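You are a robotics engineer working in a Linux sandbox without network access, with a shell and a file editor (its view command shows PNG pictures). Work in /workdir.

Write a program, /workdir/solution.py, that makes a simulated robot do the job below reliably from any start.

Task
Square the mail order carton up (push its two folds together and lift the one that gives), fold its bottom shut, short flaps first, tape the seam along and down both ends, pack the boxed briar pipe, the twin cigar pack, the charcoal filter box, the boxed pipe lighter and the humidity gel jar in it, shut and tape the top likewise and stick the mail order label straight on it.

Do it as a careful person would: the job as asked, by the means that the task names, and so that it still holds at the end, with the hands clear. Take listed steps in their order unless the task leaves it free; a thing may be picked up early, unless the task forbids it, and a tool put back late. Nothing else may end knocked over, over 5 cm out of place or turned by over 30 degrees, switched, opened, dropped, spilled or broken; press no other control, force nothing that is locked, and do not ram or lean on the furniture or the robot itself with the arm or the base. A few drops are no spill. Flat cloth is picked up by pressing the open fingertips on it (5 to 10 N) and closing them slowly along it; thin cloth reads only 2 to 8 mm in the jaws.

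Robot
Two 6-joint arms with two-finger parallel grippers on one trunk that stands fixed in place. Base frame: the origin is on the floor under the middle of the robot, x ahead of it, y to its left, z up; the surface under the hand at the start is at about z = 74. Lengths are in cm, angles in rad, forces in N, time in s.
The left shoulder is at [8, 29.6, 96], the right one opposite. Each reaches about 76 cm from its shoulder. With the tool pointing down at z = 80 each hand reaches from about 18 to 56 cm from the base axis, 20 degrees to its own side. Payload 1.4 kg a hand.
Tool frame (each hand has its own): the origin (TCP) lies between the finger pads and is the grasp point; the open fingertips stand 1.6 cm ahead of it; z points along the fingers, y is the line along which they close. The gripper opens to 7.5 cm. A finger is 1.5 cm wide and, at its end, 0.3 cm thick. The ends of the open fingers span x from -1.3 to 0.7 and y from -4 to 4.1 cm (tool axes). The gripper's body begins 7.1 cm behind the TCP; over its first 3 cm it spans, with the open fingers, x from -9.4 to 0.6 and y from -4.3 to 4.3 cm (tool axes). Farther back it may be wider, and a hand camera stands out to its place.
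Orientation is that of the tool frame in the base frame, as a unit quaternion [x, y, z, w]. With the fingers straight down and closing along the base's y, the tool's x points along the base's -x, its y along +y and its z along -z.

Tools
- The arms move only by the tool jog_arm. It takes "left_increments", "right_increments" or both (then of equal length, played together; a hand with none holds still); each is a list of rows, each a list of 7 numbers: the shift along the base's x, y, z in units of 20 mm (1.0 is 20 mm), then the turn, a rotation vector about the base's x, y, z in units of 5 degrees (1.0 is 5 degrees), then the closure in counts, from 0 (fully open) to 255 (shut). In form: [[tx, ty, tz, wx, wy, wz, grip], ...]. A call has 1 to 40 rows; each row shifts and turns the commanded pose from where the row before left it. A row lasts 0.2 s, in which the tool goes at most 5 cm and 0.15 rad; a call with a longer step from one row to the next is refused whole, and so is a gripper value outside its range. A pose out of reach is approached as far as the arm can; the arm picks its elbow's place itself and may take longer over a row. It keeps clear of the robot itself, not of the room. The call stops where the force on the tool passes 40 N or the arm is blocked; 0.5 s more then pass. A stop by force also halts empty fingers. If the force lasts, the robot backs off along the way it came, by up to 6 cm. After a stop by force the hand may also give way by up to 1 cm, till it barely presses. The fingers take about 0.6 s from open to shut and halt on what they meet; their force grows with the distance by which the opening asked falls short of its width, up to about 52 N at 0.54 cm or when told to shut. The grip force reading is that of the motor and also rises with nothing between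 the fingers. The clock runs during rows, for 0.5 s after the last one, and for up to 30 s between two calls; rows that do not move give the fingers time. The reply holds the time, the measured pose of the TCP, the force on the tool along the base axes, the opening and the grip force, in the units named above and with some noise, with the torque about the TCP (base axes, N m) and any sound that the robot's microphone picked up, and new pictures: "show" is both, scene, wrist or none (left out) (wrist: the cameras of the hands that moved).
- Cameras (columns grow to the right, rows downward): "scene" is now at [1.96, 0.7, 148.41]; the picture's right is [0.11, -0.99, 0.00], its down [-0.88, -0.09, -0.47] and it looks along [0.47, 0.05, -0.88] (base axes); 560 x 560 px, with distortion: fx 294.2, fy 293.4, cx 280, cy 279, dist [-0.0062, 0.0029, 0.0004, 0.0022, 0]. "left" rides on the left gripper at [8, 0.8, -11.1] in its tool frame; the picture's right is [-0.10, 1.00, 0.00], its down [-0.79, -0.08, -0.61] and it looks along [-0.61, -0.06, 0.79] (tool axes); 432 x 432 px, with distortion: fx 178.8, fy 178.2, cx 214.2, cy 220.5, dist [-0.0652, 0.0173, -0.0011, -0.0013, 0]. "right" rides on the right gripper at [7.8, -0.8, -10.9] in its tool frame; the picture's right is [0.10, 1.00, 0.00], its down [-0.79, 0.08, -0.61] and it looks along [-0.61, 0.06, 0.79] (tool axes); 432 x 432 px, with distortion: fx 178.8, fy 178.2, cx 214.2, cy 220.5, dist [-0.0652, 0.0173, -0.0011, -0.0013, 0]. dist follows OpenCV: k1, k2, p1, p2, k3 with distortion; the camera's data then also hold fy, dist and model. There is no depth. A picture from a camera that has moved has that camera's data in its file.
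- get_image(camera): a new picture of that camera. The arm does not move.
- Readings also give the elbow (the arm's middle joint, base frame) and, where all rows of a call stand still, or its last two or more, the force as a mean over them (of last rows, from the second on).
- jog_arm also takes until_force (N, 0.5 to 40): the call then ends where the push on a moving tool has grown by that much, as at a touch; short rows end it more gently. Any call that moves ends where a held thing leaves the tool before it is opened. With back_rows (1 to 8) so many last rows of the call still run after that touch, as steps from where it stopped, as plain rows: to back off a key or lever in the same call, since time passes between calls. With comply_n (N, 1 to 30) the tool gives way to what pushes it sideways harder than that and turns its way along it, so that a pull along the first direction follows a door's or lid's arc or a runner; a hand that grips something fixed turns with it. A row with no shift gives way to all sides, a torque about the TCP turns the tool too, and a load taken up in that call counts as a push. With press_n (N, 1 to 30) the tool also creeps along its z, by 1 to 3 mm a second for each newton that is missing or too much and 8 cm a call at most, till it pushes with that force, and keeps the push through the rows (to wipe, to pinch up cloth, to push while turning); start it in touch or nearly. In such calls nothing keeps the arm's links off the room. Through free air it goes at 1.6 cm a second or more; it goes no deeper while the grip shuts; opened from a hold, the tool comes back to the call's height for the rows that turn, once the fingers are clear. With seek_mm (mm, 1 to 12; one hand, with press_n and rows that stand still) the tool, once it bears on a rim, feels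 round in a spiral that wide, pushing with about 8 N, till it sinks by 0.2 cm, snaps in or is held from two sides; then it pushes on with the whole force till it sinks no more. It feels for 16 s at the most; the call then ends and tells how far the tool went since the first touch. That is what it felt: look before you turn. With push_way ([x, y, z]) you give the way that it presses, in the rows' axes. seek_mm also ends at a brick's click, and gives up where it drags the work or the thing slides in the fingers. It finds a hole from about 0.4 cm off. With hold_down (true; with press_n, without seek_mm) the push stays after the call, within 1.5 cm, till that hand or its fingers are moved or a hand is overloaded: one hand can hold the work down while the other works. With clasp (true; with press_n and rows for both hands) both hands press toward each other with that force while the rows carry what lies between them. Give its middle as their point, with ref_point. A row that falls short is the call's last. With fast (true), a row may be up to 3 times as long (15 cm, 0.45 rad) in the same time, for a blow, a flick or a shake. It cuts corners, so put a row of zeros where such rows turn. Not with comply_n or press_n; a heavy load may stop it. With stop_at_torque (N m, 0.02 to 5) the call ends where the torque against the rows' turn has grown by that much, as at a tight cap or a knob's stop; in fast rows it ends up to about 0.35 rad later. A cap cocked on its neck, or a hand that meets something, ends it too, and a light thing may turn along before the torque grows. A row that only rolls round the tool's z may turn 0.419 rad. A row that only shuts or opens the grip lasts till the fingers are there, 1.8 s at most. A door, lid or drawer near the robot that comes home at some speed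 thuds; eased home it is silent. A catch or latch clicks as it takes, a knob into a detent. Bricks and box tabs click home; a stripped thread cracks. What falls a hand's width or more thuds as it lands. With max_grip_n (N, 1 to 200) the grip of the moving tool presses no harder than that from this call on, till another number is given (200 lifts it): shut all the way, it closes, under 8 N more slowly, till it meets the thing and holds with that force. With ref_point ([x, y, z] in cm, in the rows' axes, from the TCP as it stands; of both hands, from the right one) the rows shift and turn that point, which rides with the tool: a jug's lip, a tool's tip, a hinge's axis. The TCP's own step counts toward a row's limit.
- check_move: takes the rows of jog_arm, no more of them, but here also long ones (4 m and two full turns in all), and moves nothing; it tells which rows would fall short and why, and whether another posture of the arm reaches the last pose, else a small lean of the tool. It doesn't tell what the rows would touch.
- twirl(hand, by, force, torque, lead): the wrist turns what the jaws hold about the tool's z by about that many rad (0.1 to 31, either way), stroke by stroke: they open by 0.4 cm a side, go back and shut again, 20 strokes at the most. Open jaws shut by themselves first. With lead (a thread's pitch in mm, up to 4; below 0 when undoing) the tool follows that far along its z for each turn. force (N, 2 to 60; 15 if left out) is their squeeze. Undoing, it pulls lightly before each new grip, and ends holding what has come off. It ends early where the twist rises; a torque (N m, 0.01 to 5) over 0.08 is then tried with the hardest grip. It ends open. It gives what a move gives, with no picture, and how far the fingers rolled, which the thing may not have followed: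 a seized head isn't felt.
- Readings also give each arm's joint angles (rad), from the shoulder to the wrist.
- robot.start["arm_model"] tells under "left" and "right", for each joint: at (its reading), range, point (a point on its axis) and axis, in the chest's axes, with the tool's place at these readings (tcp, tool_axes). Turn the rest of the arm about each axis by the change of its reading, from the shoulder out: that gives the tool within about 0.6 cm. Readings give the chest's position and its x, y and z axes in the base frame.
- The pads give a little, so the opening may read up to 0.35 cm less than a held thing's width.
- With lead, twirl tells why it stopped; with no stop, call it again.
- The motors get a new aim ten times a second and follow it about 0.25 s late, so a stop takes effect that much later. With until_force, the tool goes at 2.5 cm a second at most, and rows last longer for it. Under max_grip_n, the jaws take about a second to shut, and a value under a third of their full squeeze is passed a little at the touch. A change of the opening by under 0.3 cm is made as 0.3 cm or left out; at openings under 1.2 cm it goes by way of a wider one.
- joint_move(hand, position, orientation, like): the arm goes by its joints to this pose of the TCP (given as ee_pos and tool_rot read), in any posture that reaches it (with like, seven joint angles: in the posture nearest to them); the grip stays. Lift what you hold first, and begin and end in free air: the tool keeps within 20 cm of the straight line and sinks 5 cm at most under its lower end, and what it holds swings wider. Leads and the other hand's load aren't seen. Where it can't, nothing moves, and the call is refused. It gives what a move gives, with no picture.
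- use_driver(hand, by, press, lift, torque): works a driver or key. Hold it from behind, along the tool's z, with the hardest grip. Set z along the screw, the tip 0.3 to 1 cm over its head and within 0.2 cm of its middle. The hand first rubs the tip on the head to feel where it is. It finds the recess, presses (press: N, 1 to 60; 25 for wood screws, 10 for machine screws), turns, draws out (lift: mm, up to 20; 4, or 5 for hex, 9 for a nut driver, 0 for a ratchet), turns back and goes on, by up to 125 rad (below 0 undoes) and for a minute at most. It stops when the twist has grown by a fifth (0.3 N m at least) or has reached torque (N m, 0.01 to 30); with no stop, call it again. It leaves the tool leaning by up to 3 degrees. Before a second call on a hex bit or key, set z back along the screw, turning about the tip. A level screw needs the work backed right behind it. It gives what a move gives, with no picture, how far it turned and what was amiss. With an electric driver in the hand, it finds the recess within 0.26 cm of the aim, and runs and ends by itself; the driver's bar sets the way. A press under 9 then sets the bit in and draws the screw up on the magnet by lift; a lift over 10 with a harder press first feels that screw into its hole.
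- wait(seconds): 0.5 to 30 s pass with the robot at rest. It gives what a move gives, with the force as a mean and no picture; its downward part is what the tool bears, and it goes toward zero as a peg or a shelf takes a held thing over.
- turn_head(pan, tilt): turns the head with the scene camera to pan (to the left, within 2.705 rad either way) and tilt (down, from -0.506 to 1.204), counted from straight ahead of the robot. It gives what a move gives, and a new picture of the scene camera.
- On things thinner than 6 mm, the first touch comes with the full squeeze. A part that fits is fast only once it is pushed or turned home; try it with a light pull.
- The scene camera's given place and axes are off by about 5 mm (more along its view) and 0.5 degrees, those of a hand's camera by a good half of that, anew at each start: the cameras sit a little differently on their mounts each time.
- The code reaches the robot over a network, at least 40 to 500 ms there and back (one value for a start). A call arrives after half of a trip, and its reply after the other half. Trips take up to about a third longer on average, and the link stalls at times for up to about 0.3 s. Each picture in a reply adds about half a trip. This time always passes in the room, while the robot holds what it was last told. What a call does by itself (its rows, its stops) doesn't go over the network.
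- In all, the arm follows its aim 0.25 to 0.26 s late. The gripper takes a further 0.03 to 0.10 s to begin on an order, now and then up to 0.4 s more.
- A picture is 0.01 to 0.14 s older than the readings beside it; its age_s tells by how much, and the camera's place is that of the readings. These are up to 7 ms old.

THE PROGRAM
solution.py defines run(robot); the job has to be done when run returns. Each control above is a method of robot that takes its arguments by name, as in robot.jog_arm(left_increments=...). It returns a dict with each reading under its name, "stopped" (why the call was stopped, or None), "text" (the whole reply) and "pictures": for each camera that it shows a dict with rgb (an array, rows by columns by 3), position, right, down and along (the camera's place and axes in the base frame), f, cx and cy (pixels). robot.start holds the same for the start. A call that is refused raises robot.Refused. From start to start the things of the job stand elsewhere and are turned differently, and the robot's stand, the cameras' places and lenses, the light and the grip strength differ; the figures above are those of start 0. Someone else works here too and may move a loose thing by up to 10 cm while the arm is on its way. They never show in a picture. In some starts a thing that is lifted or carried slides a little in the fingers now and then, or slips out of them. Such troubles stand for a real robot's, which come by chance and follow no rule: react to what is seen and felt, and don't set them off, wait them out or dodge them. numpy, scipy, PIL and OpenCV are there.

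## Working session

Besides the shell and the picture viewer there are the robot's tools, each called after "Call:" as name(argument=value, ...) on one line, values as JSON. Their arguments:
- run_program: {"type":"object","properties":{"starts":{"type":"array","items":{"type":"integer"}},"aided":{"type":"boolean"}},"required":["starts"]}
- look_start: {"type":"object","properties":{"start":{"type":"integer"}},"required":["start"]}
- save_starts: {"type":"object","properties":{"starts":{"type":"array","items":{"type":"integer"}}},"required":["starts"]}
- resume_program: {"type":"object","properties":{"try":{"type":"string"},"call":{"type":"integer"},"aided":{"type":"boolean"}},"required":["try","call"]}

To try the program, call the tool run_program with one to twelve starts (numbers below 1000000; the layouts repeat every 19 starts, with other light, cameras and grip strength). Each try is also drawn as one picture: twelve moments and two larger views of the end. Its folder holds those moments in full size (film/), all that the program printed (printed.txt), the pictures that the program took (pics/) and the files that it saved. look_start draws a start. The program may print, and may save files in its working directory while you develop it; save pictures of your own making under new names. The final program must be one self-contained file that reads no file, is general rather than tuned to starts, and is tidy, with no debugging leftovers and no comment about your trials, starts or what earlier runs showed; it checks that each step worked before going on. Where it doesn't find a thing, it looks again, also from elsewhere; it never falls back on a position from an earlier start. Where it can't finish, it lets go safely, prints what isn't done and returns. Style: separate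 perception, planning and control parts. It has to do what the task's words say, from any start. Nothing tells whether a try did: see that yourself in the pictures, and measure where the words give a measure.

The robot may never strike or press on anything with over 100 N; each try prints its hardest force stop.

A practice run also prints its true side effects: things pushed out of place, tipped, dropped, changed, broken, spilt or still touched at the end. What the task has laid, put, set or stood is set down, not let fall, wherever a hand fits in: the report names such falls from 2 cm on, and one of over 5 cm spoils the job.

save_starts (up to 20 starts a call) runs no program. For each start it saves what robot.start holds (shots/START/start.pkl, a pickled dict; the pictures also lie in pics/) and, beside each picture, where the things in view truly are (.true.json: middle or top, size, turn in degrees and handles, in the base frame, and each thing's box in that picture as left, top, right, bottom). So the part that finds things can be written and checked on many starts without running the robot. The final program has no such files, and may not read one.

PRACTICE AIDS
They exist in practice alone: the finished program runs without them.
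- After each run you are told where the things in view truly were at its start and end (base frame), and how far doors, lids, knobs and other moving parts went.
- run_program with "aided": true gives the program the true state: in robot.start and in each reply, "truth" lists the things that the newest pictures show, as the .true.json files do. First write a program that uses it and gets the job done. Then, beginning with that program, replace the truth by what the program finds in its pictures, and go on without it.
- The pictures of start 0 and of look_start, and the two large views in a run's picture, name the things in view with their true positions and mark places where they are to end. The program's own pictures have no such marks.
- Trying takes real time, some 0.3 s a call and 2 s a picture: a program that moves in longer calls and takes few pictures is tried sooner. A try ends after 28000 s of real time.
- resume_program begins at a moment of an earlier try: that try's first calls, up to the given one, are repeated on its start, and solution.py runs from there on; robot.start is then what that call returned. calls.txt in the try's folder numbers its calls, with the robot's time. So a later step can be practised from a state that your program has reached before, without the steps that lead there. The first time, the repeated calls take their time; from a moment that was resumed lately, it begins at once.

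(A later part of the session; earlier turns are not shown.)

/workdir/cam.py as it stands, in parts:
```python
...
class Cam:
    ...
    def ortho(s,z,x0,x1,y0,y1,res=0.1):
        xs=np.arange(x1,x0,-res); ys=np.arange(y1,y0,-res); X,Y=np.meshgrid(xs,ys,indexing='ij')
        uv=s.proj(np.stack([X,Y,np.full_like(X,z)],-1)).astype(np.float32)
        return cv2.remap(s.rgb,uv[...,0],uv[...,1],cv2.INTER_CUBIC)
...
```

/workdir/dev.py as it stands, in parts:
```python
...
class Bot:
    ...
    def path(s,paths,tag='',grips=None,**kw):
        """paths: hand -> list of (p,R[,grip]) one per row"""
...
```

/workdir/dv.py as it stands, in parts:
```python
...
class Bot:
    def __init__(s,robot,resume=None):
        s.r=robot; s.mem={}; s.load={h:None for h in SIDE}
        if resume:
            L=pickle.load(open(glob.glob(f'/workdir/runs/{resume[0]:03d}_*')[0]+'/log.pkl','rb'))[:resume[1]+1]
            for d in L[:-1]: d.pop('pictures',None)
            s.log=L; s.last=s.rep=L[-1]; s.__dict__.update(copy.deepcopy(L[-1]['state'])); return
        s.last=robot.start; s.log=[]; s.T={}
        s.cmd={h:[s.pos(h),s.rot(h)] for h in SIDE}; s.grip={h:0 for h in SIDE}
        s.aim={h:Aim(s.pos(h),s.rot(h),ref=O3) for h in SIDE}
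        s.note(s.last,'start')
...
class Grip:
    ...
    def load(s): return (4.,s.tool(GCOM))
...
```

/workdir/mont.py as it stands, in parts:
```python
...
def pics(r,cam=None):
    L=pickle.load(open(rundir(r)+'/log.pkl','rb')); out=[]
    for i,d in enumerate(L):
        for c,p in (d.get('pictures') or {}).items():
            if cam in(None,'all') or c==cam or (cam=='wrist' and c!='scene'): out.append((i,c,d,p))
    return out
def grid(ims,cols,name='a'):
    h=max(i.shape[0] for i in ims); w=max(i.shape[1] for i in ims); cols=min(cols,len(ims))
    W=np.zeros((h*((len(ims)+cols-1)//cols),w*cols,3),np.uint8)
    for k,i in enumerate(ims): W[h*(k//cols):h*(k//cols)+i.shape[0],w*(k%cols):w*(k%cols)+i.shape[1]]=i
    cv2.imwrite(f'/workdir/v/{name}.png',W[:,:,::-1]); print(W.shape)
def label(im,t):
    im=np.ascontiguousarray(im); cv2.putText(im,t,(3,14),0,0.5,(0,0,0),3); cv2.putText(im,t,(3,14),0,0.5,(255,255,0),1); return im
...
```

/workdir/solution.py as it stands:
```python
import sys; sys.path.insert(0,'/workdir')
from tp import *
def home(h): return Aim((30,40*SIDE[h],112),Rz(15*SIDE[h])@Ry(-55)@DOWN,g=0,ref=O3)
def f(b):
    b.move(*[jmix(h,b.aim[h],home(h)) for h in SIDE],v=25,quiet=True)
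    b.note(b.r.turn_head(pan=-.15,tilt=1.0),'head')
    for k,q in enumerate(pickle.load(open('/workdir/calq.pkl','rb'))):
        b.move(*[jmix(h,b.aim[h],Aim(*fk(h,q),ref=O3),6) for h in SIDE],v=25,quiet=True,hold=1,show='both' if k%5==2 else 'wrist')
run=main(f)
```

Call:
run_program(starts=[10,11,12,13,14,15,16,17,18], aided=true)

```text
start 10: the program ran to its end; ended at 64 s after 21 calls; force stops 0; side effects: none; picture: runs/056_start10/film.png
truly, at the start (base frame, cm): mail order carton middle [40.7, -4.7, 74.2], turned -95.0 degrees; boxed briar pipe middle [62.9, -18.9, 75.9], turned -102.0 degrees; mail order carton inside top [36.2, -4.3, 82.8], turned -95.0 degrees; twin cigar pack middle [66.2, 7.6, 75.3], turned 164.0 degrees; charcoal filter box middle [57.0, 22.9, 75.7], turned 102.0 degrees; boxed pipe lighter middle [67.3, -3.5, 75.4], turned -131.0 degrees; humidity gel jar middle [65.0, 21.0, 75.9], turned -21.0 degrees; mail order label middle [63.2, -53.0, 81.5], turned -111.0 degrees; mail order carton back bottom flap middle [29.8, -20.8, 75.2], turned to 0.0 degrees (shut 90.0, open 0.0); mail order carton back wall middle [39.2, -21.6, 75.2], turned to 178.0 degrees (shut 90.0, open 0.0); mail order carton front bottom flap middle [31.3, -3.9, 74.2], turned to 0.0 degrees (shut 90.0, open 0.0); mail order carton left bottom flap middle [32.1, 0.1, 74.9], turned to 0.0 degrees (shut 90.0, open 0.0); mail order carton back top flap middle [48.5, -22.5, 75.2], turned to 0.0 degrees (shut 90.0, open 0.0); mail order carton left wall middle [41.0, -0.7, 74.9], turned to 2.0 degrees (shut 90.0, open 0.0); mail order carton front top flap middle [50.0, -5.5, 74.2], turned to 0.0 degrees (shut 90.0, open 0.0); mail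 order carton left top flap middle [50.0, -1.5, 74.9], turned to 0.0 degrees (shut 90.0, open 0.0)
truly, at the end (base frame, cm): mail order carton middle [40.7, -4.7, 74.2], turned -95.0 degrees; boxed briar pipe middle [62.9, -18.9, 75.9], turned -102.0 degrees; mail order carton inside top [36.2, -4.3, 82.8], turned -95.0 degrees; twin cigar pack middle [66.2, 7.6, 75.3], turned 164.0 degrees; charcoal filter box middle [57.0, 22.9, 75.7], turned 102.0 degrees; boxed pipe lighter middle [67.3, -3.5, 75.4], turned -131.0 degrees; humidity gel jar middle [65.0, 21.0, 75.9], turned -21.0 degrees; mail order label middle [63.2, -53.0, 81.5], turned -111.0 degrees; mail order carton back wall middle [39.2, -21.6, 75.2], turned to 178.0 degrees (shut 90.0, open 0.0); mail order carton back bottom flap middle [29.8, -20.8, 75.2], turned to 0.0 degrees (shut 90.0, open 0.0); mail order carton back top flap middle [48.5, -22.5, 75.2], turned to 0.0 degrees (shut 90.0, open 0.0); red tape gun middle [40.2, -55.0, 76.9], turned -1.0 degrees; mail order carton front bottom flap middle [31.3, -3.9, 74.2], turned to 0.0 degrees (shut 90.0, open 0.0); mail order carton front top flap middle [50.0, -5.5, 74.2], turned to 0.0 degrees (shut 90.0, open 0.0); mail order carton left wall middle [41.0, -0.7, 74.9], turned to 2.0 degrees (shut 90.0, open 0.0); mail order carton left bottom flap middle [32.1, 0.1, 74.9], turned to 0.0 degrees (shut 90.0, open 0.0)
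truly, parts that move: mail order carton back bottom flap turns from 90 (shut) to 0 (open) degrees: 0 at the start, 0 to 0 on the way, 0 at the end; mail order carton back wall turns from 90 (shut) to 0 (open) degrees: 178 at the start, 178 to 178 on the way, 178 at the end; mail order carton front bottom flap turns from 90 (shut) to 0 (open) degrees: 0 at the start, 0 to 0 on the way, 0 at the end; mail order carton left bottom flap turns from 90 (shut) to 0 (open) degrees: 0 at the start, 0 to 0 on the way, 0 at the end; mail order carton back top flap turns from 90 (shut) to 0 (open) degrees: 0 at the start, 0 to 0 on the way, 0 at the end; mail order carton left wall turns from 90 (shut) to 0 (open) degrees: 2 at the start, 2 to 2 on the way, 2 at the end; mail order carton front top flap turns from 90 (shut) to 0 (open) degrees: 0 at the start, 0 to 0 on the way, 0 at the end; mail order carton left top flap turns from 90 (shut) to 0 (open) degrees: 0 at the start, 0 to 0 on the way, 0 at the end

start 11: the program ran to its end; ended at 62 s after 21 calls; force stops 0; side effects: none; picture: runs/056_start11/film.png
truly, at the start (base frame, cm): mail order carton middle [31.1, 4.1, 74.2], turned -59.0 degrees; boxed briar pipe middle [51.5, 30.1, 75.9], turned 31.0 degrees; mail order carton inside top [27.3, 1.9, 82.8], turned -59.0 degrees; twin cigar pack middle [46.7, 47.7, 75.3], turned 126.0 degrees; charcoal filter box middle [54.7, 14.5, 75.7], turned -146.0 degrees; boxed pipe lighter middle [25.2, 37.6, 75.4], turned 78.0 degrees; humidity gel jar middle [27.8, 26.1, 75.9], turned -18.0 degrees; mail order label middle [60.1, -30.4, 81.5], turned -112.0 degrees; mail order carton front bottom flap middle [23.0, -0.7, 74.2], turned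 to 0.0 degrees (shut 90.0, open 0.0); mail order carton left bottom flap middle [21.3, 3.0, 74.9], turned to 0.0 degrees (shut 90.0, open 0.0); mail order carton back bottom flap middle [31.7, -15.3, 75.2], turned to 0.0 degrees (shut 90.0, open 0.0); mail order carton left wall middle [29.1, 7.6, 74.9], turned to 2.0 degrees (shut 90.0, open 0.0); mail order carton back wall middle [39.8, -10.5, 75.2], turned to 178.0 degrees (shut 90.0, open 0.0); mail order carton front top flap middle [39.2, 8.9, 74.2], turned to 0.0 degrees (shut 90.0, open 0.0); mail order carton left top flap middle [36.8, 12.2, 74.9], turned to 0.0 degrees (shut 90.0, open 0.0); mail order carton back top flap middle [47.9, -5.7, 75.2], turned to 0.0 degrees (shut 90.0, open 0.0)
truly, at the end (base frame, cm): mail order carton middle [31.1, 4.1, 74.2], turned -59.0 degrees; boxed briar pipe middle [51.5, 30.1, 75.9], turned 31.0 degrees; mail order carton inside top [27.3, 1.9, 82.8], turned -59.0 degrees; twin cigar pack middle [46.7, 47.7, 75.3], turned 126.0 degrees; charcoal filter box middle [54.7, 14.5, 75.7], turned -146.0 degrees; boxed pipe lighter middle [25.2, 37.6, 75.4], turned 78.0 degrees; humidity gel jar middle [27.8, 26.1, 75.9], turned -18.0 degrees; mail order label middle [60.1, -30.4, 81.5], turned -112.0 degrees; red tape gun middle [39.4, -48.4, 76.9], turned -3.0 degrees; mail order carton back bottom flap middle [31.7, -15.3, 75.2], turned to 0.0 degrees (shut 90.0, open 0.0); mail order carton left top flap middle [36.8, 12.2, 74.9], turned to 0.0 degrees (shut 90.0, open 0.0); mail order carton back wall middle [39.8, -10.5, 75.2], turned to 178.0 degrees (shut 90.0, open 0.0); mail order carton front top flap middle [39.2, 8.9, 74.2], turned to 0.0 degrees (shut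 90.0, open 0.0); mail order carton left wall middle [29.1, 7.6, 74.9], turned to 2.0 degrees (shut 90.0, open 0.0); label feeder middle [62.5, -31.4, 77.7], turned -112.0 degrees; mail order carton back top flap middle [47.9, -5.7, 75.2], turned to 0.0 degrees (shut 90.0, open 0.0)
truly, parts that move: mail order carton front bottom flap turns from 90 (shut) to 0 (open) degrees: 0 at the start, 0 to 0 on the way, 0 at the end; mail order carton left bottom flap turns from 90 (shut) to 0 (open) degrees: 0 at the start, 0 to 0 on the way, 0 at the end; mail order carton back bottom flap turns from 90 (shut) to 0 (open) degrees: 0 at the start, 0 to 0 on the way, 0 at the end; mail order carton left wall turns from 90 (shut) to 0 (open) degrees: 2 at the start, 2 to 2 on the way, 2 at the end; mail order carton back wall turns from 90 (shut) to 0 (open) degrees: 178 at the start, 178 to 178 on the way, 178 at the end; mail order carton front top flap turns from 90 (shut) to 0 (open) degrees: 0 at the start, 0 to 0 on the way, 0 at the end; mail order carton left top flap turns from 90 (shut) to 0 (open) degrees: 0 at the start, 0 to 0 on the way, 0 at the end; mail order carton back top flap turns from 90 (shut) to 0 (open) degrees: 0 at the start, 0 to 0 on the way, 0 at the end

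start 12: the program ran to its end; ended at 62 s after 21 calls; force stops 0; side effects: none; picture: runs/056_start12/film.png
truly, at the start (base frame, cm): mail order carton middle [34.0, -8.7, 74.2], turned -100.0 degrees; boxed briar pipe middle [57.9, 16.9, 75.9], turned 105.0 degrees; mail order carton inside top [29.6, -8.0, 82.8], turned -100.0 degrees; twin cigar pack middle [44.7, 14.8, 75.3], turned -104.0 degrees; charcoal filter box middle [33.4, 10.9, 75.7], turned 151.0 degrees; boxed pipe lighter middle [59.3, 3.3, 75.4], turned -159.0 degrees; humidity gel jar middle [29.4, 21.6, 75.9], turned -65.0 degrees; mail order label middle [44.4, -47.6, 81.5], turned -100.0 degrees; mail order carton back wall middle [31.0, -25.5, 75.2], turned to 178.0 degrees (shut 90.0, open 0.0); mail order carton back top flap middle [40.3, -27.1, 75.2], turned to 0.0 degrees (shut 90.0, open 0.0); mail order carton front top flap middle [43.2, -10.4, 74.2], turned to 0.0 degrees (shut 90.0, open 0.0); mail order carton left wall middle [34.7, -4.8, 74.9], turned to 2.0 degrees (shut 90.0, open 0.0); mail order carton left top flap middle [43.5, -6.3, 74.9], turned to 0.0 degrees (shut 90.0, open 0.0); mail order carton back bottom flap middle [21.8, -23.9, 75.2], turned to 0.0 degrees (shut 90.0, open 0.0); mail order carton front bottom flap middle [24.7, -7.1, 74.2], turned to 0.0 degrees (shut 90.0, open 0.0); mail order carton left bottom flap middle [25.8, -3.2, 74.9], turned to 0.0 degrees (shut 90.0, open 0.0)
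truly, at the end (base frame, cm): mail order carton middle [34.0, -8.7, 74.2], turned -100.0 degrees; boxed briar pipe middle [57.9, 16.9, 75.9], turned 105.0 degrees; mail order carton inside top [29.6, -8.0, 82.8], turned -100.0 degrees; twin cigar pack middle [44.7, 14.8, 75.3], turned -104.0 degrees; charcoal filter box middle [33.4, 10.9, 75.7], turned 151.0 degrees; boxed pipe lighter middle [59.3, 3.3, 75.4], turned -159.0 degrees; humidity gel jar middle [29.4, 21.6, 75.9], turned -65.0 degrees; mail order label middle [44.4, -47.6, 81.5], turned -100.0 degrees; mail order carton back wall middle [31.0, -25.5, 75.2], turned to 178.0 degrees (shut 90.0, open 0.0); mail order carton back top flap middle [40.3, -27.1, 75.2], turned to 0.0 degrees (shut 90.0, open 0.0); mail order carton back bottom flap middle [21.8, -23.9, 75.2], turned to 0.0 degrees (shut 90.0, open 0.0); label feeder middle [47.0, -48.1, 77.7], turned -100.0 degrees; red tape gun middle [27.1, -58.9, 76.9], turned 0.0 degrees; mail order carton front top flap middle [43.2, -10.4, 74.2], turned to 0.0 degrees (shut 90.0, open 0.0); mail order carton left top flap middle [43.5, -6.3, 74.9], turned to 0.0 degrees (shut 90.0, open 0.0); mail order carton left wall middle [34.7, -4.8, 74.9], turned to 2.0 degrees (shut 90.0, open 0.0)
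truly, parts that move: mail order carton back wall turns from 90 (shut) to 0 (open) degrees: 178 at the start, 178 to 178 on the way, 178 at the end; mail order carton back top flap turns from 90 (shut) to 0 (open) degrees: 0 at the start, 0 to 0 on the way, 0 at the end; mail order carton front top flap turns from 90 (shut) to 0 (open) degrees: 0 at the start, 0 to 0 on the way, 0 at the end; mail order carton left wall turns from 90 (shut) to 0 (open) degrees: 2 at the start, 2 to 2 on the way, 2 at the end; mail order carton left top flap turns from 90 (shut) to 0 (open) degrees: 0 at the start, 0 to 0 on the way, 0 at the end; mail order carton back bottom flap turns from 90 (shut) to 0 (open) degrees: 0 at the start, 0 to 0 on the way, 0 at the end; mail order carton front bottom flap turns from 90 (shut) to 0 (open) degrees: 0 at the start, 0 to 0 on the way, 0 at the end; mail order carton left bottom flap turns from 90 (shut) to 0 (open) degrees: 0 at the start, 0 to 0 on the way, 0 at the end

start 13: the program ran to its end; ended at 65 s after 21 calls; force stops 0; side effects: none; picture: runs/056_start13/film.png
truly, at the start (base frame, cm): mail order carton middle [42.6, 4.1, 74.2], turned -101.0 degrees; boxed briar pipe middle [51.7, 35.2, 75.9], turned -85.0 degrees; mail order carton inside top [38.3, 5.0, 82.8], turned -101.0 degrees; twin cigar pack middle [43.8, 31.0, 75.3], turned -93.0 degrees; charcoal filter box middle [35.2, 28.3, 75.7], turned -115.0 degrees; boxed pipe lighter middle [30.2, 41.8, 75.4], turned 45.0 degrees; humidity gel jar middle [25.6, 32.8, 75.9], turned -81.0 degrees; mail order label middle [68.4, -28.1, 81.5], turned -104.0 degrees; mail order carton back bottom flap middle [30.1, -10.7, 75.2], turned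 to 0.0 degrees (shut 90.0, open 0.0); mail order carton back wall middle [39.3, -12.5, 75.2], turned to 178.0 degrees (shut 90.0, open 0.0); mail order carton front bottom flap middle [33.4, 6.0, 74.2], turned to 0.0 degrees (shut 90.0, open 0.0); mail order carton left bottom flap middle [34.6, 9.8, 74.9], turned to 0.0 degrees (shut 90.0, open 0.0); mail order carton left wall middle [43.4, 8.0, 74.9], turned to 2.0 degrees (shut 90.0, open 0.0); mail order carton back top flap middle [48.4, -14.4, 75.2], turned to 0.0 degrees (shut 90.0, open 0.0); mail order carton front top flap middle [51.8, 2.2, 74.2], turned to 0.0 degrees (shut 90.0, open 0.0); mail order carton left top flap middle [52.3, 6.2, 74.9], turned to 0.0 degrees (shut 90.0, open 0.0)
truly, at the end (base frame, cm): mail order carton middle [42.6, 4.1, 74.2], turned -101.0 degrees; boxed briar pipe middle [51.7, 35.2, 75.9], turned -85.0 degrees; mail order carton inside top [38.3, 5.0, 82.8], turned -101.0 degrees; twin cigar pack middle [43.8, 31.0, 75.3], turned -93.0 degrees; charcoal filter box middle [35.2, 28.3, 75.7], turned -115.0 degrees; boxed pipe lighter middle [30.2, 41.8, 75.4], turned 45.0 degrees; humidity gel jar middle [25.6, 32.8, 75.9], turned -81.0 degrees; mail order label middle [68.4, -28.1, 81.5], turned -104.0 degrees; red tape gun middle [45.8, -44.5, 76.9], turned 37.0 degrees; mail order carton back wall middle [39.3, -12.5, 75.2], turned to 178.0 degrees (shut 90.0, open 0.0); mail order carton back bottom flap middle [30.1, -10.7, 75.2], turned to 0.0 degrees (shut 90.0, open 0.0); mail order carton back top flap middle [48.4, -14.4, 75.2], turned to 0.0 degrees (shut 90.0, open 0.0); mail order carton left bottom flap middle [34.6, 9.8, 74.9], turned to 0.0 degrees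 (shut 90.0, open 0.0); mail order carton left wall middle [43.4, 8.0, 74.9], turned to 2.0 degrees (shut 90.0, open 0.0); mail order carton front bottom flap middle [33.4, 6.0, 74.2], turned to 0.0 degrees (shut 90.0, open 0.0); mail order carton left top flap middle [52.3, 6.2, 74.9], turned to 0.0 degrees (shut 90.0, open 0.0)
truly, parts that move: mail order carton back bottom flap turns from 90 (shut) to 0 (open) degrees: 0 at the start, 0 to 0 on the way, 0 at the end; mail order carton back wall turns from 90 (shut) to 0 (open) degrees: 178 at the start, 178 to 178 on the way, 178 at the end; mail order carton front bottom flap turns from 90 (shut) to 0 (open) degrees: 0 at the start, 0 to 0 on the way, 0 at the end; mail order carton left bottom flap turns from 90 (shut) to 0 (open) degrees: 0 at the start, 0 to 0 on the way, 0 at the end; mail order carton left wall turns from 90 (shut) to 0 (open) degrees: 2 at the start, 2 to 2 on the way, 2 at the end; mail order carton back top flap turns from 90 (shut) to 0 (open) degrees: 0 at the start, 0 to 0 on the way, 0 at the end; mail order carton front top flap turns from 90 (shut) to 0 (open) degrees: 0 at the start, 0 to 0 on the way, 0 at the end; mail order carton left top flap turns from 90 (shut) to 0 (open) degrees: 0 at the start, 0 to 0 on the way, 0 at the end

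start 14: the program ran to its end; ended at 74 s after 21 calls; force stops 0; side effects: none; picture: runs/056_start14/film.png
truly, at the start (base frame, cm): mail order carton middle [47.5, 2.0, 74.2], turned -93.0 degrees; boxed briar pipe middle [68.4, 19.7, 75.9], turned -28.0 degrees; mail order carton inside top [43.1, 2.2, 82.8], turned -93.0 degrees; twin cigar pack middle [59.0, 34.3, 75.3], turned 73.0 degrees; charcoal filter box middle [49.0, 43.2, 75.7], turned -147.0 degrees; boxed pipe lighter middle [45.7, 21.8, 75.4], turned -101.0 degrees; humidity gel jar middle [34.9, 23.8, 75.9], turned 72.0 degrees; mail order label middle [62.4, -35.5, 81.5], turned -93.0 degrees; mail order carton front bottom flap middle [38.2, 2.5, 74.2], turned to 0.0 degrees (shut 90.0, open 0.0); mail order carton back bottom flap middle [37.2, -14.5, 75.2], turned to 0.0 degrees (shut 90.0, open 0.0); mail order carton left bottom flap middle [38.8, 6.5, 74.9], turned to 0.0 degrees (shut 90.0, open 0.0); mail order carton back wall middle [46.6, -15.0, 75.2], turned to 178.0 degrees (shut 90.0, open 0.0); mail order carton left wall middle [47.8, 6.0, 74.9], turned to 2.0 degrees (shut 90.0, open 0.0); mail order carton front top flap middle [56.9, 1.4, 74.2], turned to 0.0 degrees (shut 90.0, open 0.0); mail order carton back top flap middle [55.9, -15.5, 75.2], turned to 0.0 degrees (shut 90.0, open 0.0); mail order carton left top flap middle [56.7, 5.4, 74.9], turned to 0.0 degrees (shut 90.0, open 0.0)
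truly, at the end (base frame, cm): mail order carton middle [47.5, 2.0, 74.2], turned -93.0 degrees; boxed briar pipe middle [68.4, 19.7, 75.9], turned -28.0 degrees; mail order carton inside top [43.1, 2.2, 82.8], turned -93.0 degrees; twin cigar pack middle [59.0, 34.3, 75.3], turned 73.0 degrees; charcoal filter box middle [49.0, 43.2, 75.7], turned -147.0 degrees; boxed pipe lighter middle [45.7, 21.8, 75.4], turned -101.0 degrees; humidity gel jar middle [34.9, 23.8, 75.9], turned 72.0 degrees; mail order label middle [62.4, -35.5, 81.5], turned -93.0 degrees; red tape gun middle [46.6, -48.7, 76.9], turned 7.0 degrees; mail order carton back bottom flap middle [37.2, -14.5, 75.2], turned to 0.0 degrees (shut 90.0, open 0.0); mail order carton back wall middle [46.6, -15.0, 75.2], turned to 178.0 degrees (shut 90.0, open 0.0); mail order carton left bottom flap middle [38.8, 6.5, 74.9], turned to 0.0 degrees (shut 90.0, open 0.0); mail order carton back top flap middle [55.9, -15.5, 75.2], turned to 0.0 degrees (shut 90.0, open 0.0); label feeder middle [65.0, -35.6, 77.7], turned -93.0 degrees; mail order carton left wall middle [47.8, 6.0, 74.9], turned to 2.0 degrees (shut 90.0, open 0.0); mail order carton front bottom flap middle [38.2, 2.5, 74.2], turned to 0.0 degrees (shut 90.0, open 0.0)
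truly, parts that move: mail order carton front bottom flap turns from 90 (shut) to 0 (open) degrees: 0 at the start, 0 to 0 on the way, 0 at the end; mail order carton back bottom flap turns from 90 (shut) to 0 (open) degrees: 0 at the start, 0 to 0 on the way, 0 at the end; mail order carton left bottom flap turns from 90 (shut) to 0 (open) degrees: 0 at the start, 0 to 0 on the way, 0 at the end; mail order carton back wall turns from 90 (shut) to 0 (open) degrees: 178 at the start, 178 to 178 on the way, 178 at the end; mail order carton left wall turns from 90 (shut) to 0 (open) degrees: 2 at the start, 2 to 2 on the way, 2 at the end; mail order carton front top flap turns from 90 (shut) to 0 (open) degrees: 0 at the start, 0 to 0 on the way, 0 at the end; mail order carton back top flap turns from 90 (shut) to 0 (open) degrees: 0 at the start, 0 to 0 on the way, 0 at the end; mail order carton left top flap turns from 90 (shut) to 0 (open) degrees: 0 at the start, 0 to 0 on the way, 0 at the end

start 15: the program ran to its end; ended at 62 s after 21 calls; force stops 0; side effects: none; picture: runs/056_start15/film.png
truly, at the start (base frame, cm): mail order carton middle [44.0, -17.1, 74.2], turned -97.0 degrees; boxed briar pipe middle [65.8, 3.0, 75.9], turned 126.0 degrees; mail order carton inside top [39.6, -16.6, 82.8], turned -97.0 degrees; twin cigar pack middle [42.6, 4.9, 75.3], turned 126.0 degrees; charcoal filter box middle [47.6, 18.2, 75.7], turned -102.0 degrees; boxed pipe lighter middle [51.9, 27.2, 75.4], turned 63.0 degrees; humidity gel jar middle [62.7, 22.4, 75.9], turned 127.0 degrees; mail order label middle [68.0, -50.2, 81.5], turned -114.0 degrees; mail order carton front bottom flap middle [34.7, -16.0, 74.2], turned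 to 0.0 degrees (shut 90.0, open 0.0); mail order carton left bottom flap middle [35.5, -12.1, 74.9], turned to 0.0 degrees (shut 90.0, open 0.0); mail order carton left wall middle [44.5, -13.2, 74.9], turned to 2.0 degrees (shut 90.0, open 0.0); mail order carton back bottom flap middle [32.6, -32.8, 75.2], turned to 0.0 degrees (shut 90.0, open 0.0); mail order carton back wall middle [41.9, -34.0, 75.2], turned to 178.0 degrees (shut 90.0, open 0.0); mail order carton front top flap middle [53.3, -18.3, 74.2], turned to 0.0 degrees (shut 90.0, open 0.0); mail order carton left top flap middle [53.4, -14.3, 74.9], turned to 0.0 degrees (shut 90.0, open 0.0); mail order carton back top flap middle [51.2, -35.2, 75.2], turned to 0.0 degrees (shut 90.0, open 0.0)
truly, at the end (base frame, cm): mail order carton middle [44.0, -17.1, 74.2], turned -97.0 degrees; boxed briar pipe middle [65.8, 3.0, 75.9], turned 126.0 degrees; mail order carton inside top [39.6, -16.6, 82.8], turned -97.0 degrees; twin cigar pack middle [42.6, 4.9, 75.3], turned 126.0 degrees; charcoal filter box middle [47.6, 18.2, 75.7], turned -102.0 degrees; boxed pipe lighter middle [51.9, 27.2, 75.4], turned 63.0 degrees; humidity gel jar middle [62.7, 22.4, 75.9], turned 127.0 degrees; mail order label middle [68.0, -50.2, 81.5], turned -114.0 degrees; mail order carton back bottom flap middle [32.6, -32.8, 75.2], turned to 0.0 degrees (shut 90.0, open 0.0); mail order carton back wall middle [41.9, -34.0, 75.2], turned to 178.0 degrees (shut 90.0, open 0.0); mail order carton back top flap middle [51.2, -35.2, 75.2], turned to 0.0 degrees (shut 90.0, open 0.0); mail order carton front bottom flap middle [34.7, -16.0, 74.2], turned to 0.0 degrees (shut 90.0, open 0.0); mail order carton left bottom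 flap middle [35.5, -12.1, 74.9], turned to 0.0 degrees (shut 90.0, open 0.0); mail order carton left wall middle [44.5, -13.2, 74.9], turned to 2.0 degrees (shut 90.0, open 0.0); mail order carton front top flap middle [53.3, -18.3, 74.2], turned to 0.0 degrees (shut 90.0, open 0.0); mail order carton left top flap middle [53.4, -14.3, 74.9], turned to 0.0 degrees (shut 90.0, open 0.0)
truly, parts that move: mail order carton front bottom flap turns from 90 (shut) to 0 (open) degrees: 0 at the start, 0 to 0 on the way, 0 at the end; mail order carton left bottom flap turns from 90 (shut) to 0 (open) degrees: 0 at the start, 0 to 0 on the way, 0 at the end; mail order carton left wall turns from 90 (shut) to 0 (open) degrees: 2 at the start, 2 to 2 on the way, 2 at the end; mail order carton back bottom flap turns from 90 (shut) to 0 (open) degrees: 0 at the start, 0 to 0 on the way, 0 at the end; mail order carton back wall turns from 90 (shut) to 0 (open) degrees: 178 at the start, 178 to 178 on the way, 178 at the end; mail order carton front top flap turns from 90 (shut) to 0 (open) degrees: 0 at the start, 0 to 0 on the way, 0 at the end; mail order carton left top flap turns from 90 (shut) to 0 (open) degrees: 0 at the start, 0 to 0 on the way, 0 at the end; mail order carton back top flap turns from 90 (shut) to 0 (open) degrees: 0 at the start, 0 to 0 on the way, 0 at the end

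start 16: the program ran to its end; ended at 66 s after 21 calls; force stops 0; side effects: none; picture: runs/056_start16/film.png
truly, at the start (base frame, cm): boxed briar pipe middle [65.8, 5.6, 75.9], turned 116.0 degrees; mail order carton inside top [36.0, -12.1, 82.8], turned -102.0 degrees; twin cigar pack middle [48.3, 4.9, 75.3], turned 176.0 degrees; charcoal filter box middle [61.5, -6.4, 75.7], turned -61.0 degrees; boxed pipe lighter middle [54.2, 21.8, 75.4], turned 12.0 degrees; humidity gel jar middle [30.5, 13.1, 75.9], turned -5.0 degrees; mail order label middle [49.1, -52.4, 81.5], turned -102.0 degrees; mail order carton back bottom flap middle [27.5, -27.6, 75.2], turned to 0.0 degrees (shut 90.0, open 0.0); mail order carton back wall middle [36.7, -29.6, 75.2], turned to 178.0 degrees (shut 90.0, open 0.0); mail order carton front bottom flap middle [31.2, -11.0, 74.2], turned to 0.0 degrees (shut 90.0, open 0.0); mail order carton back top flap middle [45.8, -31.7, 75.2], turned to 0.0 degrees (shut 90.0, open 0.0); mail order carton left bottom flap middle [32.4, -7.2, 74.9], turned to 0.0 degrees (shut 90.0, open 0.0); mail order carton left wall middle [41.2, -9.1, 74.9], turned to 2.0 degrees (shut 90.0, open 0.0); mail order carton front top flap middle [49.5, -15.1, 74.2], turned to 0.0 degrees (shut 90.0, open 0.0); mail order carton left top flap middle [50.0, -11.1, 74.9], turned to 0.0 degrees (shut 90.0, open 0.0); label feeder middle [51.6, -52.9, 77.7], turned -102.0 degrees
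truly, at the end (base frame, cm): mail order carton middle [40.3, -13.1, 74.2], turned -102.0 degrees; boxed briar pipe middle [65.8, 5.6, 75.9], turned 116.0 degrees; mail order carton inside top [36.0, -12.1, 82.8], turned -102.0 degrees; twin cigar pack middle [48.3, 4.9, 75.3], turned 176.0 degrees; charcoal filter box middle [61.5, -6.4, 75.7], turned -61.0 degrees; boxed pipe lighter middle [54.2, 21.8, 75.4], turned 12.0 degrees; humidity gel jar middle [30.5, 13.1, 75.9], turned -5.0 degrees; mail order label middle [49.1, -52.4, 81.5], turned -102.0 degrees; mail order carton back wall middle [36.7, -29.6, 75.2], turned to 178.0 degrees (shut 90.0, open 0.0); mail order carton back bottom flap middle [27.5, -27.6, 75.2], turned to 0.0 degrees (shut 90.0, open 0.0); mail order carton back top flap middle [45.8, -31.7, 75.2], turned to 0.0 degrees (shut 90.0, open 0.0); label feeder middle [51.6, -52.9, 77.7], turned -102.0 degrees; mail order carton front bottom flap middle [31.2, -11.0, 74.2], turned to 0.0 degrees (shut 90.0, open 0.0); mail order carton front top flap middle [49.5, -15.1, 74.2], turned to 0.0 degrees (shut 90.0, open 0.0); mail order carton left wall middle [41.2, -9.1, 74.9], turned to 2.0 degrees (shut 90.0, open 0.0); red tape gun middle [31.3, -62.9, 76.9], turned -2.0 degrees
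truly, parts that move: mail order carton back bottom flap turns from 90 (shut) to 0 (open) degrees: 0 at the start, 0 to 0 on the way, 0 at the end; mail order carton back wall turns from 90 (shut) to 0 (open) degrees: 178 at the start, 178 to 178 on the way, 178 at the end; mail order carton front bottom flap turns from 90 (shut) to 0 (open) degrees: 0 at the start, 0 to 0 on the way, 0 at the end; mail order carton back top flap turns from 90 (shut) to 0 (open) degrees: 0 at the start, 0 to 0 on the way, 0 at the end; mail order carton left bottom flap turns from 90 (shut) to 0 (open) degrees: 0 at the start, 0 to 0 on the way, 0 at the end; mail order carton left wall turns from 90 (shut) to 0 (open) degrees: 2 at the start, 2 to 2 on the way, 2 at the end; mail order carton front top flap turns from 90 (shut) to 0 (open) degrees: 0 at the start, 0 to 0 on the way, 0 at the end; mail order carton left top flap turns from 90 (shut) to 0 (open) degrees: 0 at the start, 0 to 0 on the way, 0 at the end

start 17: the program ran to its end; ended at 68 s after 21 calls; force stops 0; side effects: none; picture: runs/056_start17/film.png
truly, at the start (base frame, cm): boxed briar pipe middle [43.2, -30.4, 75.9], turned -130.0 degrees; mail order carton inside top [21.7, -16.9, 82.8], turned -122.0 degrees; twin cigar pack middle [50.5, -4.4, 75.3], turned -139.0 degrees; charcoal filter box middle [42.5, 3.3, 75.7], turned 90.0 degrees; boxed pipe lighter middle [31.0, 13.5, 75.4], turned -137.0 degrees; humidity gel jar middle [41.9, 16.0, 75.9], turned 11.0 degrees; mail order label middle [20.4, -59.2, 81.5], turned -122.0 degrees; mail order carton back top flap middle [24.3, -38.6, 75.2], turned to 0.0 degrees (shut 90.0, open 0.0); mail order carton back wall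 middle [16.4, -33.6, 75.2], turned to 178.0 degrees (shut 90.0, open 0.0); mail order carton front top flap middle [33.4, -24.2, 74.2], turned to 0.0 degrees (shut 90.0, open 0.0); mail order carton left top flap middle [35.2, -20.6, 74.9], turned to 0.0 degrees (shut 90.0, open 0.0); mail order carton left wall middle [27.6, -15.8, 74.9], turned to 2.0 degrees (shut 90.0, open 0.0); mail order carton back bottom flap middle [8.5, -28.6, 75.2], turned to 0.0 degrees (shut 90.0, open 0.0); mail order carton front bottom flap middle [17.5, -14.2, 74.2], turned to 0.0 degrees (shut 90.0, open 0.0); label feeder middle [22.6, -60.6, 77.7], turned -122.0 degrees; mail order carton left bottom flap middle [20.0, -11.0, 74.9], turned to 0.0 degrees (shut 90.0, open 0.0)
truly, at the end (base frame, cm): mail order carton middle [25.5, -19.2, 74.2], turned -122.0 degrees; boxed briar pipe middle [43.2, -30.4, 75.9], turned -130.0 degrees; mail order carton inside top [21.7, -16.9, 82.8], turned -122.0 degrees; twin cigar pack middle [50.5, -4.4, 75.3], turned -139.0 degrees; charcoal filter box middle [42.5, 3.3, 75.7], turned 90.0 degrees; boxed pipe lighter middle [31.0, 13.5, 75.4], turned -137.0 degrees; humidity gel jar middle [41.9, 16.0, 75.9], turned 11.0 degrees; mail order label middle [20.4, -59.2, 81.5], turned -122.0 degrees; mail order carton back top flap middle [24.3, -38.6, 75.2], turned to 0.0 degrees (shut 90.0, open 0.0); mail order carton front top flap middle [33.4, -24.2, 74.2], turned to 0.0 degrees (shut 90.0, open 0.0); mail order carton left top flap middle [35.2, -20.6, 74.9], turned to 0.0 degrees (shut 90.0, open 0.0); carton leaflet middle [57.0, -42.1, 87.3], turned -122.0 degrees; mail order carton back wall middle [16.4, -33.6, 75.2], turned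 to 178.0 degrees (shut 90.0, open 0.0); mail order carton left wall middle [27.6, -15.8, 74.9], turned to 2.0 degrees (shut 90.0, open 0.0); mail order carton back bottom flap middle [8.5, -28.6, 75.2], turned to 0.0 degrees (shut 90.0, open 0.0); label feeder middle [22.6, -60.6, 77.7], turned -122.0 degrees
truly, parts that move: mail order carton back top flap turns from 90 (shut) to 0 (open) degrees: 0 at the start, 0 to 0 on the way, 0 at the end; mail order carton back wall turns from 90 (shut) to 0 (open) degrees: 178 at the start, 178 to 178 on the way, 178 at the end; mail order carton front top flap turns from 90 (shut) to 0 (open) degrees: 0 at the start, 0 to 0 on the way, 0 at the end; mail order carton left top flap turns from 90 (shut) to 0 (open) degrees: 0 at the start, 0 to 0 on the way, 0 at the end; mail order carton left wall turns from 90 (shut) to 0 (open) degrees: 2 at the start, 2 to 2 on the way, 2 at the end; mail order carton back bottom flap turns from 90 (shut) to 0 (open) degrees: 0 at the start, 0 to 0 on the way, 0 at the end; mail order carton front bottom flap turns from 90 (shut) to 0 (open) degrees: 0 at the start, 0 to 0 on the way, 0 at the end; mail order carton left bottom flap turns from 90 (shut) to 0 (open) degrees: 0 at the start, 0 to 0 on the way, 0 at the end

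start 18: the program ran to its end; ended at 69 s after 21 calls; force stops 0; side effects: none; picture: runs/056_start18/film.png
truly, at the start (base frame, cm): mail order carton middle [38.4, -10.3, 74.2], turned -80.0 degrees; boxed briar pipe middle [45.8, 10.4, 75.9], turned -172.0 degrees; mail order carton inside top [34.0, -11.1, 82.8], turned -80.0 degrees; twin cigar pack middle [52.7, 26.2, 75.3], turned -56.0 degrees; charcoal filter box middle [63.5, 8.4, 75.7], turned -64.0 degrees; boxed pipe lighter middle [29.7, 24.9, 75.4], turned -89.0 degrees; humidity gel jar middle [30.0, 9.6, 75.9], turned 98.0 degrees; mail order label middle [62.6, -40.3, 81.5], turned -115.0 degrees; mail order carton left bottom flap middle [28.9, -7.9, 74.9], turned to 0.0 degrees (shut 90.0, open 0.0); mail order carton front bottom flap middle [29.2, -11.9, 74.2], turned to 0.0 degrees (shut 90.0, open 0.0); mail order carton left wall middle [37.7, -6.4, 74.9], turned to 2.0 degrees (shut 90.0, open 0.0); mail order carton back bottom flap middle [32.1, -28.7, 75.2], turned to 0.0 degrees (shut 90.0, open 0.0); mail order carton back wall middle [41.4, -27.0, 75.2], turned to 178.0 degrees (shut 90.0, open 0.0); mail order carton left top flap middle [46.6, -4.8, 74.9], turned to 0.0 degrees (shut 90.0, open 0.0); mail order carton front top flap middle [47.7, -8.7, 74.2], turned to 0.0 degrees (shut 90.0, open 0.0); mail order carton back top flap middle [50.6, -25.4, 75.2], turned to 0.0 degrees (shut 90.0, open 0.0)
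truly, at the end (base frame, cm): mail order carton middle [38.4, -10.3, 74.2], turned -80.0 degrees; boxed briar pipe middle [45.8, 10.4, 75.9], turned -172.0 degrees; mail order carton inside top [34.0, -11.1, 82.8], turned -80.0 degrees; twin cigar pack middle [52.7, 26.2, 75.3], turned -56.0 degrees; charcoal filter box middle [63.5, 8.4, 75.7], turned -64.0 degrees; boxed pipe lighter middle [29.7, 24.9, 75.4], turned -89.0 degrees; humidity gel jar middle [30.0, 9.6, 75.9], turned 98.0 degrees; mail order label middle [62.6, -40.3, 81.5], turned -115.0 degrees; mail order carton back bottom flap middle [32.1, -28.7, 75.2], turned to 0.0 degrees (shut 90.0, open 0.0); mail order carton back wall middle [41.4, -27.0, 75.2], turned to 178.0 degrees (shut 90.0, open 0.0); mail order carton back top flap middle [50.6, -25.4, 75.2], turned to 0.0 degrees (shut 90.0, open 0.0); mail order carton front bottom flap middle [29.2, -11.9, 74.2], turned to 0.0 degrees (shut 90.0, open 0.0); mail order carton left bottom flap middle [28.9, -7.9, 74.9], turned to 0.0 degrees (shut 90.0, open 0.0); mail order carton left wall middle [37.7, -6.4, 74.9], turned to 2.0 degrees (shut 90.0, open 0.0); mail order carton front top flap middle [47.7, -8.7, 74.2], turned to 0.0 degrees (shut 90.0, open 0.0); label feeder middle [65.0, -41.4, 77.7], turned -115.0 degrees
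truly, parts that move: mail order carton left bottom flap turns from 90 (shut) to 0 (open) degrees: 0 at the start, 0 to 0 on the way, 0 at the end; mail order carton front bottom flap turns from 90 (shut) to 0 (open) degrees: 0 at the start, 0 to 0 on the way, 0 at the end; mail order carton left wall turns from 90 (shut) to 0 (open) degrees: 2 at the start, 2 to 2 on the way, 2 at the end; mail order carton back bottom flap turns from 90 (shut) to 0 (open) degrees: 0 at the start, 0 to 0 on the way, 0 at the end; mail order carton back wall turns from 90 (shut) to 0 (open) degrees: 178 at the start, 178 to 178 on the way, 178 at the end; mail order carton left top flap turns from 90 (shut) to 0 (open) degrees: 0 at the start, 0 to 0 on the way, 0 at the end; mail order carton front top flap turns from 90 (shut) to 0 (open) degrees: 0 at the start, 0 to 0 on the way, 0 at the end; mail order carton back top flap turns from 90 (shut) to 0 (open) degrees: 0 at the start, 0 to 0 on the way, 0 at the end
```

```bash
cd /workdir && cat > /tmp/a.py <<'E'
import pickle,glob,cv2,numpy as np,sys
sys.path.insert(0,'/workdir')
from cam import *
ims=[]; D={}
for k in range(19):
    L=pickle.load(open(f'/workdir/runs/{55 if k<10 else 56:03d}_start{k}/log.pkl','rb'))
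    p=L[2]['pictures']['scene']; D[k]=dict(pic=p,T=L[-1]['state']['T']); im=Cam(p).ortho(74,-5,95,-85,65,res=.385)
    for x in range(0,95,20):
        for y in range(-80,65,20): cv2.drawMarker(im,(int((65-y)/.385),int((95-x)/.385)),(0,0,255) if (x,y)!=(40,0) else (255,0,255),cv2.MARKER_CROSS,5)
    cv2.putText(im,f"{k}",(5,20),0,.6,(255,255,0),2); ims.append(im)
pickle.dump(D,open('/workdir/scenes.pkl','wb'))
ims+= [ims[0]*0]
G=np.vstack([np.hstack(ims[i:i+5]) for i in range(0,20,5)])
cv2.imwrite('/workdir/v/a.png',G[...,::-1])
E
python3 /tmp/a.py
```

```text
(no output)
```

View /workdir/v/a.png

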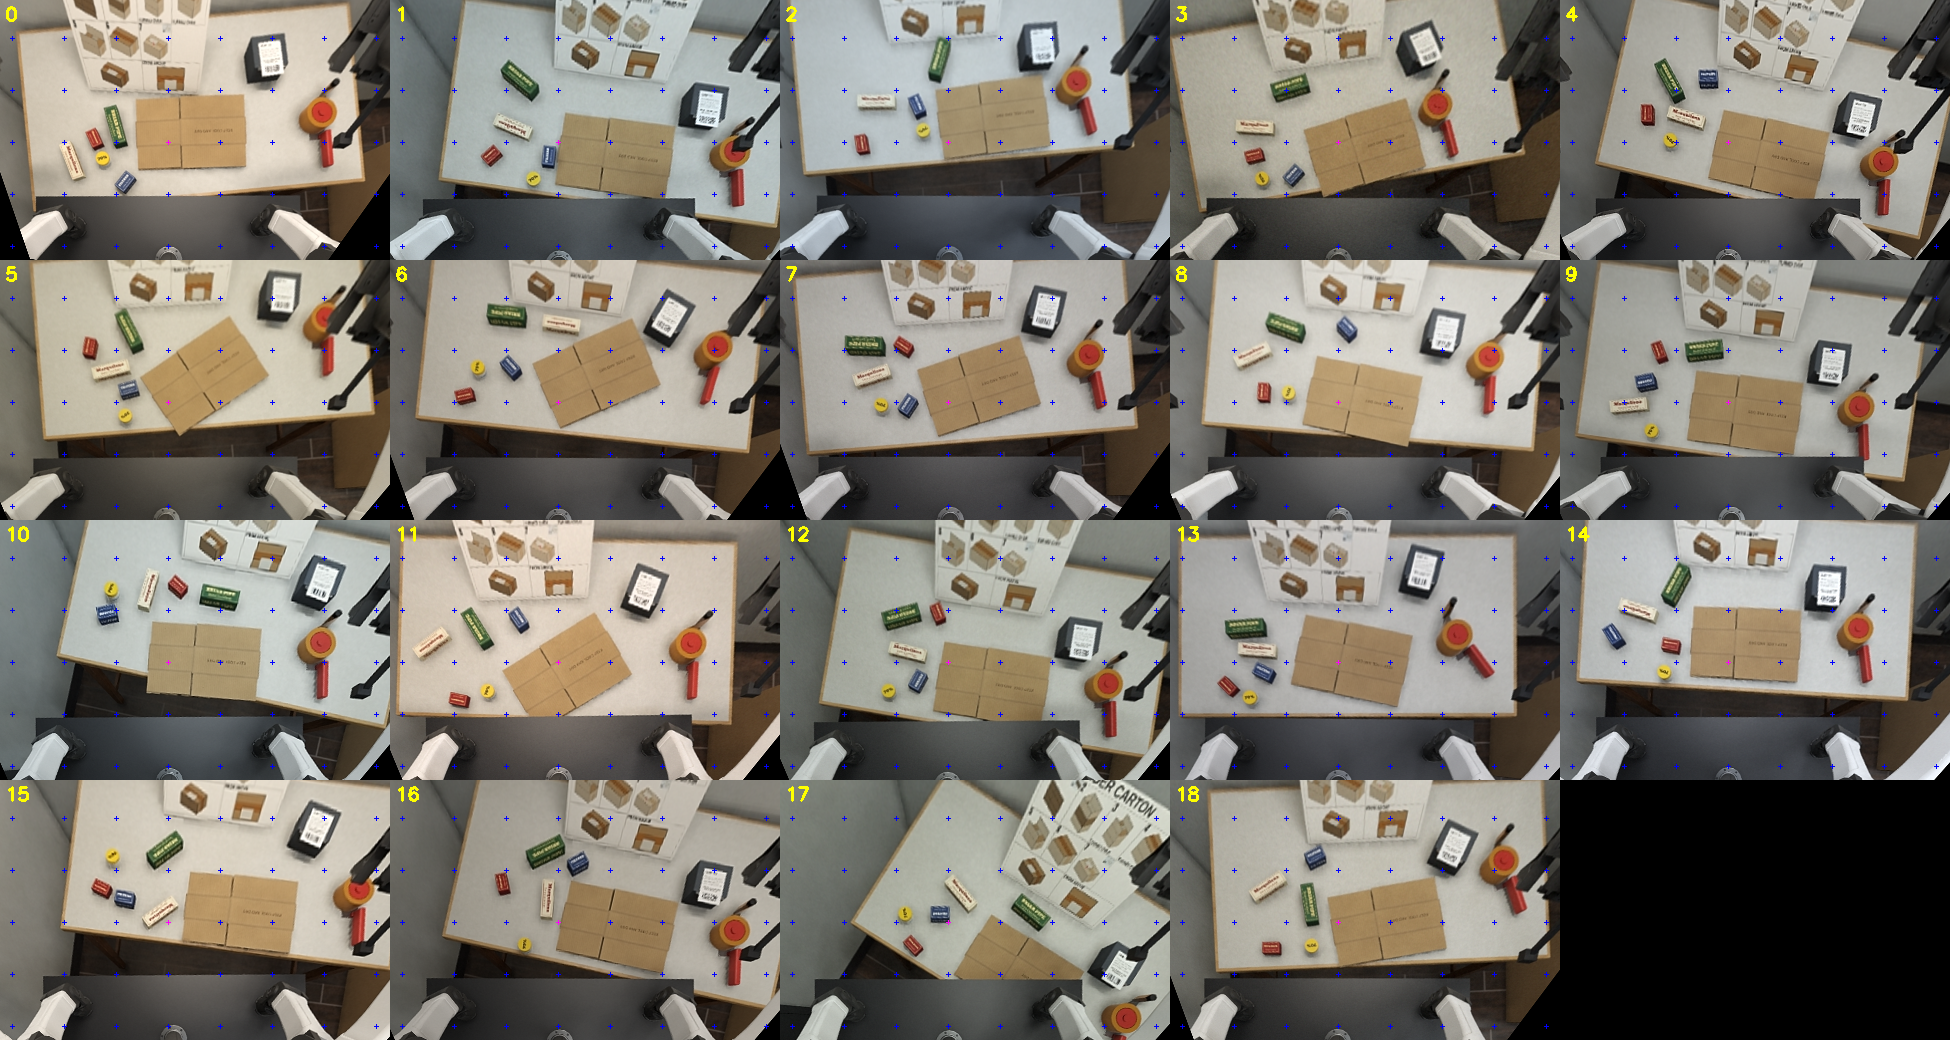

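```bash
cd /workdir && ls -l --time-style=full-iso runs/056_start1{0,4,8}/{solution.py,log.pkl} | cut -c25-; cat > /tmp/a.py <<'E'
import pickle,glob,cv2,numpy as np,sys
sys.path.insert(0,'/workdir')
from mont import *
ims=[]
for r,cs in((23,(15,23)),(24,(35,)),(45,(88,93)),(46,(109,)),(49,(128,144)),(54,(149,155))):
    for i,c,d,p in pics(r,'scene'):
        if i in cs: ims.append(label(cv2.resize(p['rgb'][190:350,230:400],None,fx=2.3,fy=2.3,interpolation=cv2.INTER_CUBIC),f'{r}/{i}'))
grid(ims,5)
E
python3 /tmp/a.py
```

```text
 28270618 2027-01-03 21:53:20.694266030 +0000 runs/056_start10/log.pkl
      489 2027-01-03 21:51:28.509522764 +0000 runs/056_start10/solution.py
 28271759 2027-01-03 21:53:00.362265173 +0000 runs/056_start14/log.pkl
      489 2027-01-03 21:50:54.874397457 +0000 runs/056_start14/solution.py
 28266852 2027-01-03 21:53:35.358266649 +0000 runs/056_start18/log.pkl
      489 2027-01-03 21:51:29.513659872 +0000 runs/056_start18/solution.py
(736, 1955, 3)
```

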